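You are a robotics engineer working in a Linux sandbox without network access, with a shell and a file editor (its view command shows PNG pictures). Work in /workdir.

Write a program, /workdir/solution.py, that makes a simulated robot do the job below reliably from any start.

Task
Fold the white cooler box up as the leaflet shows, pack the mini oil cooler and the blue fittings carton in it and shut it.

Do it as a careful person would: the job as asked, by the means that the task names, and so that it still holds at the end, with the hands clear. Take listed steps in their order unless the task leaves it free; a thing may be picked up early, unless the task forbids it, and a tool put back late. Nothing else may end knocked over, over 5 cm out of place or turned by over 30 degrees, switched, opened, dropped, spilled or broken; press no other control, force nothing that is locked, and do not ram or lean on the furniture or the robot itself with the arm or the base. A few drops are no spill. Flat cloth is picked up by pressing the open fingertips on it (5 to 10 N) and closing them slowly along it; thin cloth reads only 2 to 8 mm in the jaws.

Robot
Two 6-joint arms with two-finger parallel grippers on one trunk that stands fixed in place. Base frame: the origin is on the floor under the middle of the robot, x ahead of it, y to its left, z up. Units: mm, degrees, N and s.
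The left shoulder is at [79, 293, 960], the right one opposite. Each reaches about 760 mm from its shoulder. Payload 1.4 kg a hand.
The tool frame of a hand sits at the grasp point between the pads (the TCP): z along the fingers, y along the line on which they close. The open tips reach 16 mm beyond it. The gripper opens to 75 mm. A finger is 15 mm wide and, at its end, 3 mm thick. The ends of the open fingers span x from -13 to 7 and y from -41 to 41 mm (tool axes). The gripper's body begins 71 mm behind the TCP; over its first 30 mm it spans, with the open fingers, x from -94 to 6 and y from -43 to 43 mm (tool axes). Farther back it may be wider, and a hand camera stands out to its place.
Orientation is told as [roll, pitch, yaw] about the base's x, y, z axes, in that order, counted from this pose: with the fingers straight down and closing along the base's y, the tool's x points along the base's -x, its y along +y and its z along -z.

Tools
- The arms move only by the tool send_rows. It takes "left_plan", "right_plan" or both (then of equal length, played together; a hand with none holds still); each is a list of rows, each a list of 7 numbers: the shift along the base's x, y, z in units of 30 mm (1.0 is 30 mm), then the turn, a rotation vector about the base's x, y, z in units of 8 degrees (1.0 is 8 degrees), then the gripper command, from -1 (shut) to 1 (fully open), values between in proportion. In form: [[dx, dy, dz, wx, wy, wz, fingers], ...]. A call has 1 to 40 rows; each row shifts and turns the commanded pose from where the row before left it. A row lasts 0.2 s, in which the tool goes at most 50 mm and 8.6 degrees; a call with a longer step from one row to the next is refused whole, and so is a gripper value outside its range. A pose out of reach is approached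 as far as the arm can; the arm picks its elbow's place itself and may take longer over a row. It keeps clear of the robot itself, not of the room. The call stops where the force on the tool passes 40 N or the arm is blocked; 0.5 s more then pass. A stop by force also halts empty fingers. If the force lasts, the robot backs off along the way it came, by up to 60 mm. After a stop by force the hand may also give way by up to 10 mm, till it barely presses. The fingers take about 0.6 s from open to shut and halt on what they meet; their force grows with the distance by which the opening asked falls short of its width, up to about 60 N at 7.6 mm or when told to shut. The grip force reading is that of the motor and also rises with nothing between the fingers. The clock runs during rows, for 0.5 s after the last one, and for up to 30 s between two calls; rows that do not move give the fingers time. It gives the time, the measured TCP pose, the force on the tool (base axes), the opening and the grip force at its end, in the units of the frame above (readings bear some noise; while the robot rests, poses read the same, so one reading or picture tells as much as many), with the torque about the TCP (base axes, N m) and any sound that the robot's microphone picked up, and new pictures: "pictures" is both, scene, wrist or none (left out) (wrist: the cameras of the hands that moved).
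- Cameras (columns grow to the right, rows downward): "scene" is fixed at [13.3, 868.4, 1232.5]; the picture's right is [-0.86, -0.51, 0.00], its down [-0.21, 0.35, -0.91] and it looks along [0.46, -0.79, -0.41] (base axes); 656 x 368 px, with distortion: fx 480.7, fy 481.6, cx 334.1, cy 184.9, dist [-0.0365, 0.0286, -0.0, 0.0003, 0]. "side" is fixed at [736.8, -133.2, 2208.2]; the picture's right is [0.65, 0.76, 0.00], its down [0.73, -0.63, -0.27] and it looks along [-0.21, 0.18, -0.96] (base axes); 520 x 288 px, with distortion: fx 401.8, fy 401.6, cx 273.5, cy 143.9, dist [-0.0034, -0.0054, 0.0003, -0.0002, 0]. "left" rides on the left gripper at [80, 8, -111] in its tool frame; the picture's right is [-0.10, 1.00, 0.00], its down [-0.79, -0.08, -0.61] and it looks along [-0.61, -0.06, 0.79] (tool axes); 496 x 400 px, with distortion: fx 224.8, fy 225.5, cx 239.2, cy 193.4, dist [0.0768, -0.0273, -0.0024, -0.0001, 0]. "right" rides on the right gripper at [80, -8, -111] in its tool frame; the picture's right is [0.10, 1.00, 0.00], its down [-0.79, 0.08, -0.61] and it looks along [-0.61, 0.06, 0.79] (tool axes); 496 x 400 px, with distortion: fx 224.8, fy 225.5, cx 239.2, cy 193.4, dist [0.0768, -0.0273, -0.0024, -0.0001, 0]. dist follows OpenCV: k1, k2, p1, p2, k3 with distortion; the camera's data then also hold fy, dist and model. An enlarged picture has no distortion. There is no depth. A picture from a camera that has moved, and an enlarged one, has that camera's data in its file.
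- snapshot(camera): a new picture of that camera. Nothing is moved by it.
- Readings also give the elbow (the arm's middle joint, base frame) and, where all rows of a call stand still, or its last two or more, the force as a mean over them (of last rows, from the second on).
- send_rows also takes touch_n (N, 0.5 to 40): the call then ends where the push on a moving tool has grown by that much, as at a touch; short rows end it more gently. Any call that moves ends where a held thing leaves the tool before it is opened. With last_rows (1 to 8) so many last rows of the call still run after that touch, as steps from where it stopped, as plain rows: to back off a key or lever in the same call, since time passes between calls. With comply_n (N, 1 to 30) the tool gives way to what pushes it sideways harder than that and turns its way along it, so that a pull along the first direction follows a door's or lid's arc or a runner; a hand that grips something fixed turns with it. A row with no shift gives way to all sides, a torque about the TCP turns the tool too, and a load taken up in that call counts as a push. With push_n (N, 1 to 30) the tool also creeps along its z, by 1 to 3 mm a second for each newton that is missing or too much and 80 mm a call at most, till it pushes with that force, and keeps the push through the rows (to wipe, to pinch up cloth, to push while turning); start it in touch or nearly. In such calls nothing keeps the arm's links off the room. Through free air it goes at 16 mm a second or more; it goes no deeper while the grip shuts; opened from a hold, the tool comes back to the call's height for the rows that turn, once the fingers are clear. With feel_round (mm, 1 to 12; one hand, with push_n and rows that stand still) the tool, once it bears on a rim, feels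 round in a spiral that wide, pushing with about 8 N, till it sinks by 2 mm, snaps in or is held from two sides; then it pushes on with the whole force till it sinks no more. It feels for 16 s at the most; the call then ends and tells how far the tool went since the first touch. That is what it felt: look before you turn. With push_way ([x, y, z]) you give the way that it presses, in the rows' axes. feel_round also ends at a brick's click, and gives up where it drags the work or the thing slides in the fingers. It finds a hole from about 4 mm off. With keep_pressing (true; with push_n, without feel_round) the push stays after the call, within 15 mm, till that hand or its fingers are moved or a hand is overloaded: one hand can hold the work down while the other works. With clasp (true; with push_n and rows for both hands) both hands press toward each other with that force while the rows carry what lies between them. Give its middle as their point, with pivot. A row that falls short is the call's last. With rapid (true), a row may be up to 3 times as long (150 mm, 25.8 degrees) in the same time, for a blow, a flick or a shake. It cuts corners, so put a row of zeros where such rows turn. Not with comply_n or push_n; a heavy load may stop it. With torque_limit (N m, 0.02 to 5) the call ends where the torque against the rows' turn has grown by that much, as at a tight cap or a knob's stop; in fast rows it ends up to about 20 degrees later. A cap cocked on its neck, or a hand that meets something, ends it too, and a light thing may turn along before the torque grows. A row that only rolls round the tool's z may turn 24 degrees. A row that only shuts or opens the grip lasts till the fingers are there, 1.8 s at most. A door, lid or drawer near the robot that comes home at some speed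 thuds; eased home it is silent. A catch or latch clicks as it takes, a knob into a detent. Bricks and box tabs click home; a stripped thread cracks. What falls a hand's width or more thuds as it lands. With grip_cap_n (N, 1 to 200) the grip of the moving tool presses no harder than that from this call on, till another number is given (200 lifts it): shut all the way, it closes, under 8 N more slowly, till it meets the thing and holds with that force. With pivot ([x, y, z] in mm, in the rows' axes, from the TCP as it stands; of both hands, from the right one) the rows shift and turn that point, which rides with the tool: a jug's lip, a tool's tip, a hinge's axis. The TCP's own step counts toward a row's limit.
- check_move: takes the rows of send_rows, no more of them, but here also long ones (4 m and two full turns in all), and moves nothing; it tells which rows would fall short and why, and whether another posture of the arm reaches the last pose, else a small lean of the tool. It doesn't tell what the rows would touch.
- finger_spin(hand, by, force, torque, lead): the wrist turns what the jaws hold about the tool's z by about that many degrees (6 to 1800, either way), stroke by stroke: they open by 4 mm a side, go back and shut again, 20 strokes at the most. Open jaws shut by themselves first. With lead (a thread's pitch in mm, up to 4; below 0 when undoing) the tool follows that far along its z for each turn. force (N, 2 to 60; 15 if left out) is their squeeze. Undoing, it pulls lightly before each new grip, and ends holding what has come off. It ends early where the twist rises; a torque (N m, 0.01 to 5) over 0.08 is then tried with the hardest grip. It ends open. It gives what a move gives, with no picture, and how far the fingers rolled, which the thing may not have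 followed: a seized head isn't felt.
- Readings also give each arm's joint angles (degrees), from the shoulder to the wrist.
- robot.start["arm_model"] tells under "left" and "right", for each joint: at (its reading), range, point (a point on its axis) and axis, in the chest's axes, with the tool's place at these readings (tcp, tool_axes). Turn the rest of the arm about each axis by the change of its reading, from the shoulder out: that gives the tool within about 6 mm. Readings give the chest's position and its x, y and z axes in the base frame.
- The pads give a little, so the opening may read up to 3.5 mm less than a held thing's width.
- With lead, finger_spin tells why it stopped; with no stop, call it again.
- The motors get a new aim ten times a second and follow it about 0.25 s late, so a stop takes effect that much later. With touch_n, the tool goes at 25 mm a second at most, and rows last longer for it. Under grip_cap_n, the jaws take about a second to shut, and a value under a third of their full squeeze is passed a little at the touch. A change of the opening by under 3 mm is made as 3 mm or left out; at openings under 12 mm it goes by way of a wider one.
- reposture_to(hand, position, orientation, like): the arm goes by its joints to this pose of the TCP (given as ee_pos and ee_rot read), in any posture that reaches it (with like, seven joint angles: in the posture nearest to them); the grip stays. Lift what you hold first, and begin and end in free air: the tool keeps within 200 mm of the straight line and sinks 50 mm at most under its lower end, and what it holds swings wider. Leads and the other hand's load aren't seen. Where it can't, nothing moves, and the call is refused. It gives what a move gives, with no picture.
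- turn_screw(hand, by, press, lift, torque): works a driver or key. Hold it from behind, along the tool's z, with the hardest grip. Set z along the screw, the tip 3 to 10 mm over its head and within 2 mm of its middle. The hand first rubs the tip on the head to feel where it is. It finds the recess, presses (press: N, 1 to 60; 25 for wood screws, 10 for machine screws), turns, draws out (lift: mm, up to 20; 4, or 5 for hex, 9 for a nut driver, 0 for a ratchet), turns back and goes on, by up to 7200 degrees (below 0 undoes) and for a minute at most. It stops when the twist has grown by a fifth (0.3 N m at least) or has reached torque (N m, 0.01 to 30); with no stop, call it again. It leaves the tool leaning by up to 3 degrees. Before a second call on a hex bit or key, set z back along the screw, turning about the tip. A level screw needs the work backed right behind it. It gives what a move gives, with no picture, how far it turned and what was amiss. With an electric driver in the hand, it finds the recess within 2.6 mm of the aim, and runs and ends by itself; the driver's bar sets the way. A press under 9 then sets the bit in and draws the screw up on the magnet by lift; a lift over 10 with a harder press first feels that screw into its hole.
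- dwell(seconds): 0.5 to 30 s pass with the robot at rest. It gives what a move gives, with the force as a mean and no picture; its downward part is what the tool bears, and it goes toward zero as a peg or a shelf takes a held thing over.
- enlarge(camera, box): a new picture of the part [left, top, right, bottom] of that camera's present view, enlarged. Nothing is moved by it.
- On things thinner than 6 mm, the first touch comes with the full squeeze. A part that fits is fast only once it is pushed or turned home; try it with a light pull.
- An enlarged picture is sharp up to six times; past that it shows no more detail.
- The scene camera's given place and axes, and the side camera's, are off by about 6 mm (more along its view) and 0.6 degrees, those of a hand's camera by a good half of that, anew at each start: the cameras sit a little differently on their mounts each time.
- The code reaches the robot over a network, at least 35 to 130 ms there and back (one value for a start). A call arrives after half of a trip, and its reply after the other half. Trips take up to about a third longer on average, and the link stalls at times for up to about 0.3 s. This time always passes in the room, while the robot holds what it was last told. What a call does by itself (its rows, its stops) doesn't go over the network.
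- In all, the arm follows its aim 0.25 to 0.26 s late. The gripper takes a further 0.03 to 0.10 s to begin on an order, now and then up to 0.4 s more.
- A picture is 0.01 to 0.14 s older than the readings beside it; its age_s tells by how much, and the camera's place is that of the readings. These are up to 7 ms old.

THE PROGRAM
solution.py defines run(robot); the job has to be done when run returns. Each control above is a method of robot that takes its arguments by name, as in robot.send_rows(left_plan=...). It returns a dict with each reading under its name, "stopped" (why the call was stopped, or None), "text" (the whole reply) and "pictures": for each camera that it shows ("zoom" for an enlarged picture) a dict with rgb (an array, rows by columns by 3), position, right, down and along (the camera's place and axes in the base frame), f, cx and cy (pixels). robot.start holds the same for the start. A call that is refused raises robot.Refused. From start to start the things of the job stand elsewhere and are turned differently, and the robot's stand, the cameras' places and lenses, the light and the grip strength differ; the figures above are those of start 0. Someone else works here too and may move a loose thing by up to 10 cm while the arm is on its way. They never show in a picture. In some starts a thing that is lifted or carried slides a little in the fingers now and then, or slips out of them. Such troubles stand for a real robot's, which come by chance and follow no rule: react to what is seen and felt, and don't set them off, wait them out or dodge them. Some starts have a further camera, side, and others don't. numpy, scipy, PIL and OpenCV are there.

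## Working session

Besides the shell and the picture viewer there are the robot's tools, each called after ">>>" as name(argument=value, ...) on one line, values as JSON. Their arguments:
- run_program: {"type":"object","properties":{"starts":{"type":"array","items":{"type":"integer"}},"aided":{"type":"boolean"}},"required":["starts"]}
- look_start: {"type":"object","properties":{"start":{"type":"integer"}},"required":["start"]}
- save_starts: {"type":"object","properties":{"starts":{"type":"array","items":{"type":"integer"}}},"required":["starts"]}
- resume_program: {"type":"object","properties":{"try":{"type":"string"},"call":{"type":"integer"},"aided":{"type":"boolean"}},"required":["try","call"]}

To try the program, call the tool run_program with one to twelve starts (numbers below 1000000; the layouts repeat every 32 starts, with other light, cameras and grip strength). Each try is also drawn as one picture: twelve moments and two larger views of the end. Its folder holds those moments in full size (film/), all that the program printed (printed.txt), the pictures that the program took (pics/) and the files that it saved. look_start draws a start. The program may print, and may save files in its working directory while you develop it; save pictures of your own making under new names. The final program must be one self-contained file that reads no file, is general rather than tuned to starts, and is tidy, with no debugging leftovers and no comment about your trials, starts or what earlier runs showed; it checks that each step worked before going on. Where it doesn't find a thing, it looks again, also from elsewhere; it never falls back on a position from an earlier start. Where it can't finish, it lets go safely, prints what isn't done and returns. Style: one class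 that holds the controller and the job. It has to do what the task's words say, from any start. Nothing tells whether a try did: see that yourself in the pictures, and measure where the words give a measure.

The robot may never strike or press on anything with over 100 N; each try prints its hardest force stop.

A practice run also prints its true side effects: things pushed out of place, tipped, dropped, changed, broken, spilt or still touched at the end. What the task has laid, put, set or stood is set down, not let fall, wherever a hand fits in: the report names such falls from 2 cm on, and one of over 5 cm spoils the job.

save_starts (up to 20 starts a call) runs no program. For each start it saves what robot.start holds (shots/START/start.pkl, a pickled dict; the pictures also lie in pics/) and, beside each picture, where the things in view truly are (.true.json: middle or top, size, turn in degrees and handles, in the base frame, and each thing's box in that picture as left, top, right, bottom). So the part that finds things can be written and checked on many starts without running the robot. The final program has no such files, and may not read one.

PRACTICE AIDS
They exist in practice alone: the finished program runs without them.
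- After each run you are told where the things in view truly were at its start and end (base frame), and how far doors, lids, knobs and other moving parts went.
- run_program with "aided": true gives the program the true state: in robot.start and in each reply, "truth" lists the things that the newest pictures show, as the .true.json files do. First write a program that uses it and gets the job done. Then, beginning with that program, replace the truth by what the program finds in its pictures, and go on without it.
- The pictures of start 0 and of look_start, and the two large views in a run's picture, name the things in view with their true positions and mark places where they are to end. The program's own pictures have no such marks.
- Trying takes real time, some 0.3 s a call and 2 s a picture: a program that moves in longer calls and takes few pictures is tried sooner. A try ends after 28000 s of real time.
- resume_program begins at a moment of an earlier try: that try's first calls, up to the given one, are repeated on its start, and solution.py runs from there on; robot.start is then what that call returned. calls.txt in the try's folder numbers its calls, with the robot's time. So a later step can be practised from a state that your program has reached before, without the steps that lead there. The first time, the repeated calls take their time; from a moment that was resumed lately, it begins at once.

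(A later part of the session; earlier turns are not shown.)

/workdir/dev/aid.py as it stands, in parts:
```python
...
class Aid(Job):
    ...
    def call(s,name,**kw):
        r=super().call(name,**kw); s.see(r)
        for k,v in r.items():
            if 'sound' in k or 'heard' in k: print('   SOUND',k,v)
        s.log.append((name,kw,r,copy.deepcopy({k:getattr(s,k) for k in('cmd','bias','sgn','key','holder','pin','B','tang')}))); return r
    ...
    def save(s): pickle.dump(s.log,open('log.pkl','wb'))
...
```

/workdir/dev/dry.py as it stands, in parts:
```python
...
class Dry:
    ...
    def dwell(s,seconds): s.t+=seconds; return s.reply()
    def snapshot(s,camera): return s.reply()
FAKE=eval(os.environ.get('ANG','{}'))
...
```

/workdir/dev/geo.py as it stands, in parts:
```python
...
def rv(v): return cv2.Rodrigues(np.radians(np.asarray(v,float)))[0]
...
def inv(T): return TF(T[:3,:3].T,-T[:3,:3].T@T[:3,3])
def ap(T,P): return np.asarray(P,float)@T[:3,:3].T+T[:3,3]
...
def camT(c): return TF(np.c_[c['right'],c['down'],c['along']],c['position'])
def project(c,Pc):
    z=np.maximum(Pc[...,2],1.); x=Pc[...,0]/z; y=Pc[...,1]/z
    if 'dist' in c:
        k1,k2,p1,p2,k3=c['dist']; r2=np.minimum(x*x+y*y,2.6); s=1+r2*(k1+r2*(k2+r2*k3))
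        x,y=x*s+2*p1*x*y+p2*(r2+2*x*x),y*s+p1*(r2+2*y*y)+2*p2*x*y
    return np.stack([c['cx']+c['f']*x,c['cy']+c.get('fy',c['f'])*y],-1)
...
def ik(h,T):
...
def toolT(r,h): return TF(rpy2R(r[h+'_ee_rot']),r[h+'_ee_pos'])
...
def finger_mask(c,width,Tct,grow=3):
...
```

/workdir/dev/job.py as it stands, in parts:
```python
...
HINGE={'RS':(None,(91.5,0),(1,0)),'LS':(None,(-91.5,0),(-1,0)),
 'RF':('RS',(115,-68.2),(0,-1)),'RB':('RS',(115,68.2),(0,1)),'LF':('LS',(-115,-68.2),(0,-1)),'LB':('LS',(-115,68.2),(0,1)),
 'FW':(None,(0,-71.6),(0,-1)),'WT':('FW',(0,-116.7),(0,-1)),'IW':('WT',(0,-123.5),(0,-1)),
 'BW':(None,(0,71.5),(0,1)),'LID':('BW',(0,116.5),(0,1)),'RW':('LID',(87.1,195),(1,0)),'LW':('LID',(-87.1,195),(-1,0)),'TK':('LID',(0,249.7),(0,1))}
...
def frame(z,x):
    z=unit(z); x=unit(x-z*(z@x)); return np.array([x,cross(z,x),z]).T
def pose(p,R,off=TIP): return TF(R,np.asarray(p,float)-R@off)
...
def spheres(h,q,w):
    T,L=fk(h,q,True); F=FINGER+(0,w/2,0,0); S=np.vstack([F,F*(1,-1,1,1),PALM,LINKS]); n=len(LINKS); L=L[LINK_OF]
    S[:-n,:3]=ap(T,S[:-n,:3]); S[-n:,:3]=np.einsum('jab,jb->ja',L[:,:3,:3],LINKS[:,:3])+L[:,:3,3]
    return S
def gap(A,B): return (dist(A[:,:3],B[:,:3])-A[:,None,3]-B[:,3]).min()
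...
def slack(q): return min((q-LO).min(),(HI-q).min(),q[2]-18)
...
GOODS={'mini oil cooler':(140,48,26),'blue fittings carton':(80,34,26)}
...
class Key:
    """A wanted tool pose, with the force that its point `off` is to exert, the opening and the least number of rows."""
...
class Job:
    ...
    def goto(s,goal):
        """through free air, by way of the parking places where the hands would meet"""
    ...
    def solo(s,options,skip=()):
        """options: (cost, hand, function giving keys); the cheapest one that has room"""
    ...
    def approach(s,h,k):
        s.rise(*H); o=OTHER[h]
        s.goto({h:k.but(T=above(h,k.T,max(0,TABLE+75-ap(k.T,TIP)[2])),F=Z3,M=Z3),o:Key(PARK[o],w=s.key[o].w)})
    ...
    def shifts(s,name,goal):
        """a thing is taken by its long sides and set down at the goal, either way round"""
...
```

View /tmp/m.png

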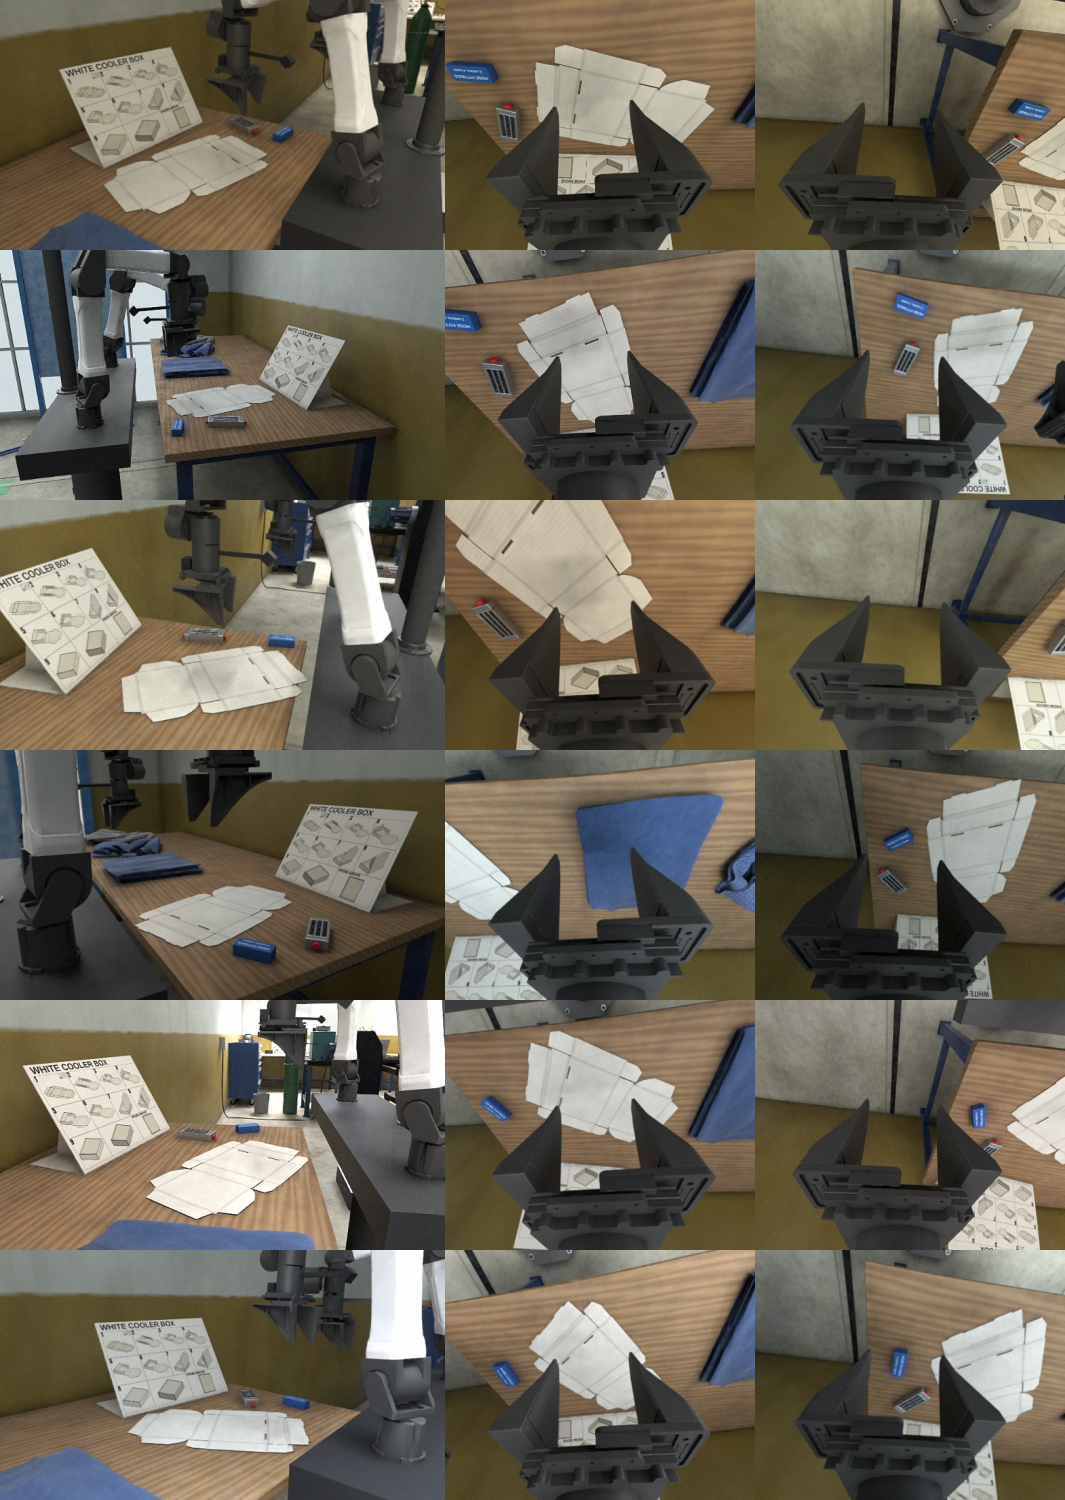

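```bash
cd /workdir; python3 - <<'E'
import pickle,sys,glob,numpy as np
sys.path.insert(0,'dev'); np.set_printoptions(precision=2,suppress=True,linewidth=200)
M=pickle.load(open('dev/model.pkl','rb'))
for k,v in M.items(): print(k,[np.array(x) for x in v])
for f in sorted(glob.glob('runs/0[01]*/log.pkl')):
    try: L=pickle.load(open(f,'rb'))
    except Exception as e: print(f,e); continue
    print(f,len(L),sum('pictures' in e[2] and len(e[2]['pictures']) for e in L),[ (i,e[1].get('camera')) for i,e in enumerate(L) if e[0]=='enlarge'][:8])
E
grep -l model.pkl dev/*.py; cat dev/t3b.py; which black autopep8 yapf ruff; pip list 2>/dev/null | head -50 | tr '\n' ';' | tr -s ' '
```

```text
('10', 'left') [array([-0.47, -0.91, -0.08, -1.8 , -0.58,  1.1 ]), array([-0.  ,  0.05,  0.2 ,  0.46,  0.63,  0.  ]), array([-4.51, -0.23, -0.  ,  0.  , -0.  , -0.  ]), array([ 6.35,  1.59, -3.73,  0.02, -0.68, -0.31])]
('10', 'right') [array([-0.35, -0.91,  0.68, -1.31, -0.11,  0.51]), array([-0.  ,  0.08, -0.07,  0.37,  0.82,  0.  ]), array([ 2.22,  1.58,  4.1 ,  0.  , -0.  , -0.  ]), array([ 4.9 , -3.54, -3.86, -0.24, -0.64,  0.21])]
('42', 'left') [array([-0.54, -0.47, -0.18, -1.88, -0.45,  1.23]), array([-0.  ,  0.01,  0.28,  0.24,  0.71,  0.  ]), array([-2.77,  0.3 ,  0.91, -0.  ,  0.  , -0.  ]), array([ 7.11,  2.59, -1.86,  0.11, -0.66, -0.34])]
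('42', 'right') [array([-0.33, -0.4 ,  0.52, -1.45, -0.03,  0.73]), array([-0.  ,  0.06, -0.02,  0.31,  1.04, -0.  ]), array([ 3.61, -0.1 , -2.92,  0.  , -0.  ,  0.  ]), array([ 5.48, -3.24, -2.07, -0.25, -0.67,  0.25])]
runs/004_start0/log.pkl 50 13 []
runs/005_start0/log.pkl 29 25 [(2, 'scene'), (3, 'scene'), (5, 'scene'), (6, 'scene'), (8, 'scene'), (9, 'scene'), (11, 'scene'), (12, 'scene')]
runs/006_start10/log.pkl 3 4 []
runs/006_start42/log.pkl 3 4 []
runs/007_start10/log.pkl 57 54 [(4, 'left'), (5, 'left'), (31, 'right'), (32, 'right')]
runs/007_start42/log.pkl 57 54 [(4, 'left'), (5, 'left'), (31, 'right'), (32, 'right')]
runs/008_start10/log.pkl 41 20 [(3, 'left'), (4, 'left'), (10, 'right'), (11, 'right'), (31, 'right')]
runs/009_start10/log.pkl 34 19 [(3, 'right'), (4, 'right'), (9, 'left'), (10, 'left'), (24, 'right')]
runs/010_start10/log.pkl 72 20 [(3, 'right'), (4, 'right'), (9, 'left'), (10, 'left')]
runs/011_start10/log.pkl 30 4 []
runs/012_start10/log.pkl 31 4 []
runs/013_start10/log.pkl 41 4 []
runs/014_start10/log.pkl 24 4 []
runs/015_start10/log.pkl 42 4 []
runs/016_start10/log.pkl 64 4 []
runs/017_start10/log.pkl 24 4 []
runs/019_start10/log.pkl 87 4 []
dev/aid.py
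dev/ctl.py
dev/t3b.py
import sys; sys.path.insert(0,'dev')
from geo import *
import pickle
np.set_printoptions(precision=2,suppress=True,linewidth=200)
D=pickle.load(open('dev/cal.pkl','rb'))
def grav(h,q):
    T,L=fk(h,q,True)
    pts=[(1,[20,0,130],1.4),(2,[140,0,324],1.0),(3,[320,0,340],.45),(4,[370,0,324],.4),(5,[410,0,324],.6)]
    tau=np.zeros(6)
    for i,p,m in pts:
        P=ap(L[i],p)
        for j in range(i+1):
            a=L[j][:3,:3]@AX[j]*SG[h][j]; o=ap(L[j],PT[j]); tau[j]+=np.cross(P-o,[0,0,-9.81*m])@a/1000
    return tau
OUT={}
for (run,h),S in D.items():
    S=[s for s in S if s['ng']>85]
    for s in S: s['q']=ik(h,s['T']); s['tau']=grav(h,s['q']); s['e']=s['q']-ik(h,s['cmd'])
    for name,use in [('+flex',[0,1,2,3])]:
        def res(x,full=False):
            X=x.reshape(7,6); out=[]
            for s in S:
                T=twist(X[3])@fk(h,s['q']+X[0]+X[1]*s['tau']+X[5]*np.tanh(s['e']/.3)+X[6]*np.tanh(s['tau']/.05))
                T[:3,:3]=rv(X[4][3:])@T[:3,:3]; T=T@twist(X[2])
                out.append(np.r_[T[:3,3]-s['Tt'][:3,3],logR(T[:3,:3]@s['Tt'][:3,:3].T)*3])
            if full: return np.array(out)
            sg=np.array([[3]*6,[1]*6,[3,3,3,1e-3,1e-3,1e-3],[3,3,3,.3,.3,.3],[3]*6,[.5]*6,[.5]*6],float)
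            for i in range(7):
                if i not in use: sg[i]=1e-4
            return np.r_[np.ravel(out),.5*x/sg.ravel()]
        r=least_squares(res,np.zeros(42)); o=res(r.x,True)
        print(run[-2:],h,name,o.std(0)/[1,1,1,3,3,3])
        OUT[run[-2:],h]=r.x.reshape(7,6)[:4]; print(OUT[run[-2:],h])
    print('trk rms',np.std([s['e'] for s in S],0),np.max([abs(s['e']) for s in S],0),np.mean([s['e'] for s in S],0))
pickle.dump(OUT,open('dev/model.pkl','wb'))which: no black in (/usr/local/sbin:/usr/local/bin:/usr/sbin:/usr/bin:/sbin:/bin)
which: no autopep8 in (/usr/local/sbin:/usr/local/bin:/usr/sbin:/usr/bin:/sbin:/bin)
which: no yapf in (/usr/local/sbin:/usr/local/bin:/usr/sbin:/usr/bin:/sbin:/bin)
which: no ruff in (/usr/local/sbin:/usr/local/bin:/usr/sbin:/usr/bin:/sbin:/bin)
```

```bash
cd /workdir; cat dev/t3.py | head -22; python3 - <<'E'
import pickle,sys,glob,numpy as np,cv2
sys.path.insert(0,'dev')
L=pickle.load(open('runs/007_start10/log.pkl','rb'))
print([ (e[1],{k:v for k,v in e[2]['pictures']['zoom'].items() if k!='rgb'},e[2]['pictures']['zoom']['rgb'].shape) for e in L[4:5]])
ims=[L[i][2]['pictures']['zoom']['rgb'] for i in(4,5,31,32)]
ims=[cv2.resize(i,(int(i.shape[1]*300/i.shape[0]),300)) for i in ims]
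top=np.hstack(ims)
P=[p['rgb'] for e in L for k,p in e[2].get('pictures',{}).items() if k=='right']
bot=np.hstack([P[2],P[6],P[12]]); W=max(top.shape[1],bot.shape[1])
cv2.imwrite('/tmp/m.png',np.vstack([np.pad(a,((0,0),(0,W-a.shape[1]),(0,0))) for a in(top,bot)])[...,::-1])
E
```

```text
import sys; sys.path.insert(0,'dev')
from geo import *
import pickle
np.set_printoptions(precision=2,suppress=True,linewidth=200)
D=pickle.load(open('dev/cal.pkl','rb'))
def grav(h,q):
    T,L=fk(h,q,True)
    pts=[(1,[20,0,130],1.4),(2,[140,0,324],1.0),(3,[320,0,340],.45),(4,[370,0,324],.4),(5,[410,0,324],.6)]
    tau=np.zeros(6)
    for i,p,m in pts:
        P=ap(L[i],p)
        for j in range(i+1):
            a=L[j][:3,:3]@AX[j]*SG[h][j]; o=ap(L[j],PT[j]); tau[j]+=np.cross(P-o,[0,0,-9.81*m])@a/1000
    return tau
for (run,h),S in D.items():
    S=[s for s in S if s['ng']>85]
    for s in S: s['q']=ik(h,s['T']); s['tau']=grav(h,s['q']); s['e']=s['q']-ik(h,s['cmd'])
    for name,use in [('mount+rot',[2,3,4]),('off+mount',[0,2]),('+base',[0,2,3]),('+flex',[0,1,2,3]),('+flex+dir',[0,1,2,3,5]),('+sgn',[0,1,2,3,6])]:
        def res(x,full=False):
            X=x.reshape(7,6); out=[]
            for s in S:
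                T=twist(X[3])@fk(h,s['q']+X[0]+X[1]*s['tau']+X[5]*np.tanh(s['e']/.3)+X[6]*np.tanh(s['tau']/.05))
[({'camera': 'left', 'box': [np.float64(138.21302252673127), np.float64(145.42756274636156), np.float64(220.21302252673127), np.float64(211.42756274636156)]}, {'position': array([352.7,  81.1, 948.6]), 'right': array([0.7142, 0.6997, 0.0189]), 'down': array([ 0.4152, -0.4452,  0.7934]), 'along': array([ 0.5636, -0.5588, -0.6084]), 'f': 1352.2, 'cx': 604.3, 'cy': 286.2, 'age_s': 0.044}, (394, 496, 3))]
```

View /tmp/m.png

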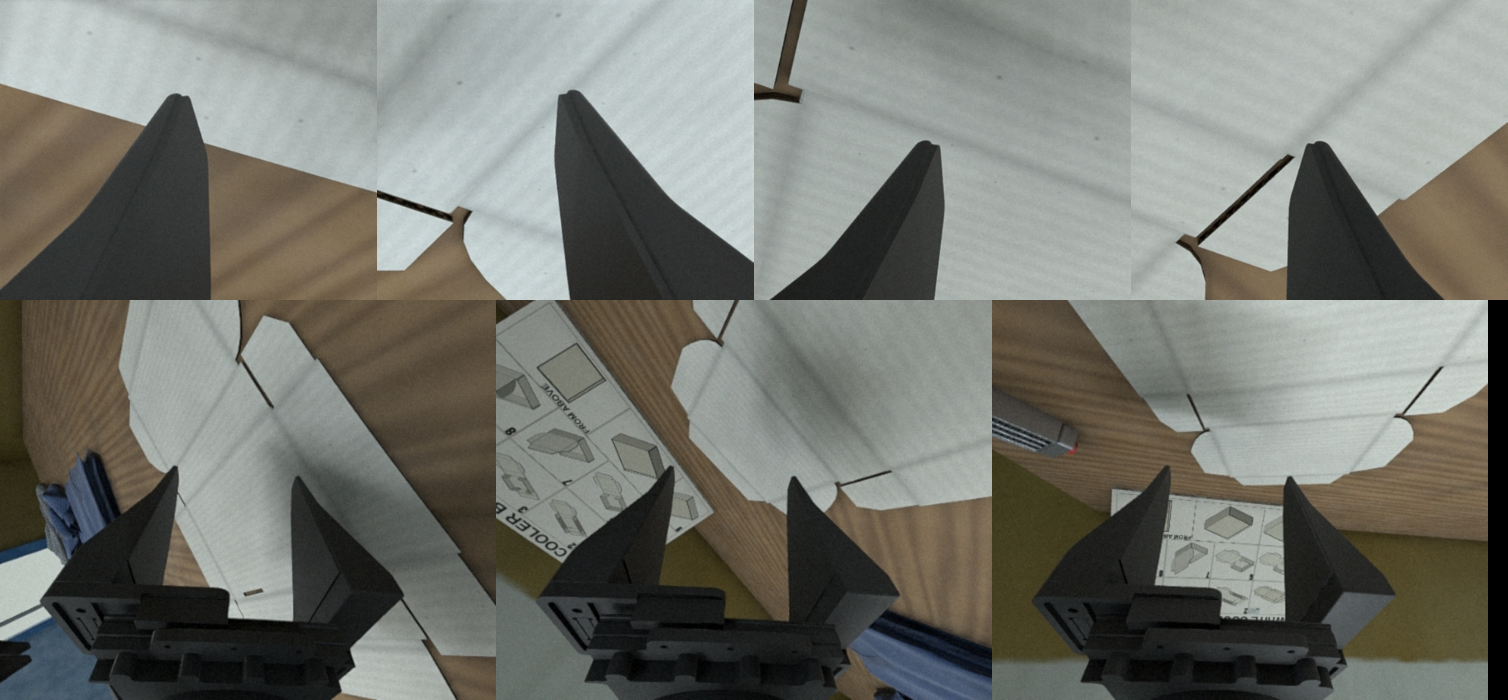

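```bash
cd /workdir; cat > /tmp/a.py <<'E'
import sys,pickle; sys.path.insert(0,'/workdir/dev')
from job import *
np.set_printoptions(precision=1,suppress=True,linewidth=200)
st=pickle.load(open('shots/10/start.pkl','rb')); C={h:st['pictures'][h] for h in H}; M={h:inv(toolT(st,h))@camT(C[h]) for h in H}
xs=np.arange(800,160,-4.); ys=np.arange(620,-420,-4.); Y,X=np.meshgrid(ys,xs); P=np.stack([X,Y,X*0+740],-1)
def cover(h,T,w):
    c=C[h]; Pc=ap(inv(T@M[h]),P); uv=project(c,Pc); m=finger_mask(c,w,inv(M[h]))
    ok=(uv[...,0]>0)&(uv[...,0]<495)&(uv[...,1]>0)&(uv[...,1]<399)&(Pc[...,2]>10); q=np.clip(uv.round().astype(int),0,[495,399])
    return ok&~m[q[...,1],q[...,0]]
def look(h,x,y,z,pitch,inward,roll):
    sg=1 if h=='left' else -1
    return pose((x,sg*y,z),frame((np.tan(np.radians(pitch)),-sg*np.tan(np.radians(inward)),-1),(-1,0,0))@rv([0,0,sg*roll]))
ims=[]
for p,w in[((340,200,1010,12,8,0),75),((520,170,1010,30,8,0),0),((430,250,1030,22,0,40),0),((430,250,1030,22,0,-40),0),((560,130,960,25,15,0),0),((400,150,1050,30,15,0),0)]:
    T={h:look(h,*p) for h in H}; Q={h:ik(h,T[h]) for h in H}
    print(p,Q['left'],slack(Q['left']),gap(*[spheres(h,Q[h],w) for h in H]),(T['left']@M['left'])[:3,3])
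    im=np.stack([cover('left',T['left'],w),cover('right',T['right'],w),X*0],-1).astype('u1')*200
    for x in range(200,800,100): im[int((800-x)/4)]=255
    for y in range(-400,620,200): im[:,min(259,int((620-y)/4))]=255
    ims.append(im)
cv2.imwrite('/tmp/m.png',np.vstack([np.hstack(ims[:3]),np.hstack(ims[3:])]))
for n in range(20):
    st=pickle.load(open(f'shots/{n}/start.pkl','rb')); print([np.array(st[h+'_ee_pos']).round() for h in H],end=' ')
E
python3 /tmp/a.py
```

```text
(340, 200, 1010, 12, 8, 0) [14.5  2.  91.8 72.7 85.4 15.9] 15.327017726774585 277.8008836283635 [ 234.3  223.9 1114.6]
(520, 170, 1010, 30, 8, 0) [14.4 26.3 64.7 58.2 90.4 16.5] 29.79909822754027 242.09582901236877 [ 386.6  188.7 1077.4]
(430, 250, 1030, 22, 0, 40) [ 13.2  11.   78.7  68.8  94.9 -27.7] 19.153566654368902 322.30377914664956 [ 330.2  309.3 1126. ]
(430, 250, 1030, 22, 0, -40) [ 3.7  8.9 81.2 67.9 91.4 43.5] 20.082517331988313 346.5828320114075 [ 319.4  204.6 1121.6]
(560, 130, 960, 25, 15, 0) [14.7 42.9 49.3 60.3 82.9 19.7] 27.672788140732592 195.18819206057228 [ 433.8  160.  1036.7]
(400, 150, 1050, 30, 15, 0) [19.6  0.8 88.5 58.3 87.2 24.4] 29.659482964006585 234.52201379842444 [ 267.3  177.1 1116. ]
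[array([354., 177., 954.]), array([ 281., -435.,  951.])] [array([305., 131., 975.]), array([ 335., -212.,  976.])] [array([282., 278., 952.]), array([ 300., -394.,  950.])] [array([313., 123., 953.]), array([ 282., -179., 1025.])] [array([313., 117., 953.]), array([ 310., -542.,  954.])] [array([320.,  94., 954.]), array([ 292., -563.,  954.])] [array([358., 169., 952.]), array([ 344., -505.,  953.])] [array([361., 161., 954.]), array([ 324., -527.,  954.])] [array([326.,  70., 954.]), array([ 280., -574.,  955.])] [array([343., 260., 953.]), array([ 282., -430.,  980.])] [array([295., 410., 950.]), array([ 303., -252., 1024.])] [array([351., 175., 953.]), array([ 350., -185.,  952.])] [array([353., 485., 955.]), array([ 300., -558.,  954.])] [array([ 261.,   77., 1020.]), array([ 233., -495., 1016.])] [array([273., 447., 974.]), array([ 311., -546.,  954.])] [array([ 307.,  138., 1014.]), array([ 325., -531.,  954.])] [array([303., 257., 973.]), array([ 301., -389.,  950.])] [array([ 289.,  169., 1001.]), array([ 312., -116.,  953.])] [array([360., 168., 954.]), array([ 345., -503.,  955.])] [array([290., 165., 987.]), array([ 369., -460.,  953.])] 
```

View /tmp/m.png

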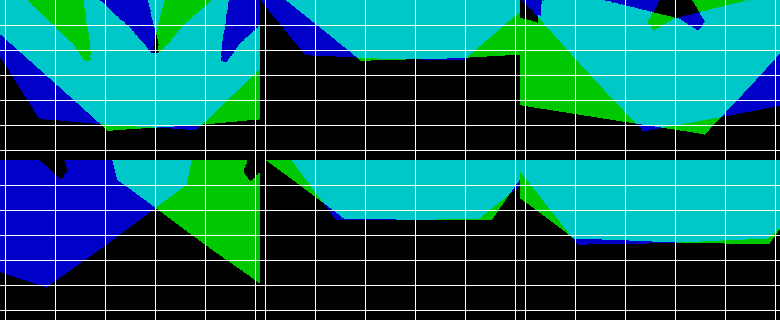

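```bash
cd /workdir; cat > solution.py <<'E'
import sys; sys.path.insert(0,'/workdir/dev')
from aid import *
def look(h,x,y,z,pitch,inward,roll):
    sg=1 if h=='left' else -1
    return pose((x,sg*y,z),frame((np.tan(np.radians(pitch)),-sg*np.tan(np.radians(inward)),-1),(-1,0,0))@rv([0,0,sg*roll]))
class Raw(Aid):
    def true(s,h,T=None): return toolT(s.last,h) if T is None else T
    def raw(s,h,T): return T
def run(robot):
    s=Raw(robot)
    try:
        s.goto({h:Key(look(h,335,170,980,1,4,0),w=75) for h in H})
        for h in H: s.call('snapshot',camera=h); s.call('enlarge',camera=h,box=[157,125,322,225])
        s.goto({h:Key(look(h,400,200,1030,15,6,-12),w=0) for h in H})
        for h in H: s.call('snapshot',camera=h)
        for n in GOODS:
            b=s.solo(s.shifts(n,s.goods[n]),list(HINGE))
            if b is None: print('no posture',n); continue
            K=b[2](); s.approach(b[1],K[0]); s.call('snapshot',camera=b[1])
    except Trouble as e: print('TROUBLE',e)
    finally: s.save()
E
python3 dev/dry.py 3 2>&1 | tail -3
```

```text
    r=getattr(s.robot,name)(**kw); s.last.update(r); return r
      ~~~~~~~^^^^^^^^^^^^^^
AttributeError: 'Dry' object has no attribute 'enlarge'
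```

```bash
cd /workdir; sed -i 's/    def snapshot(s,camera): return s.reply()/    def snapshot(s,camera,box=None): return s.reply()\n    enlarge=snapshot/' dev/dry.py; python3 dev/dry.py 3 2>&1 | tail -3
```

```text
dry ok 12 calls, sim 7 s, cpu 0 s
```

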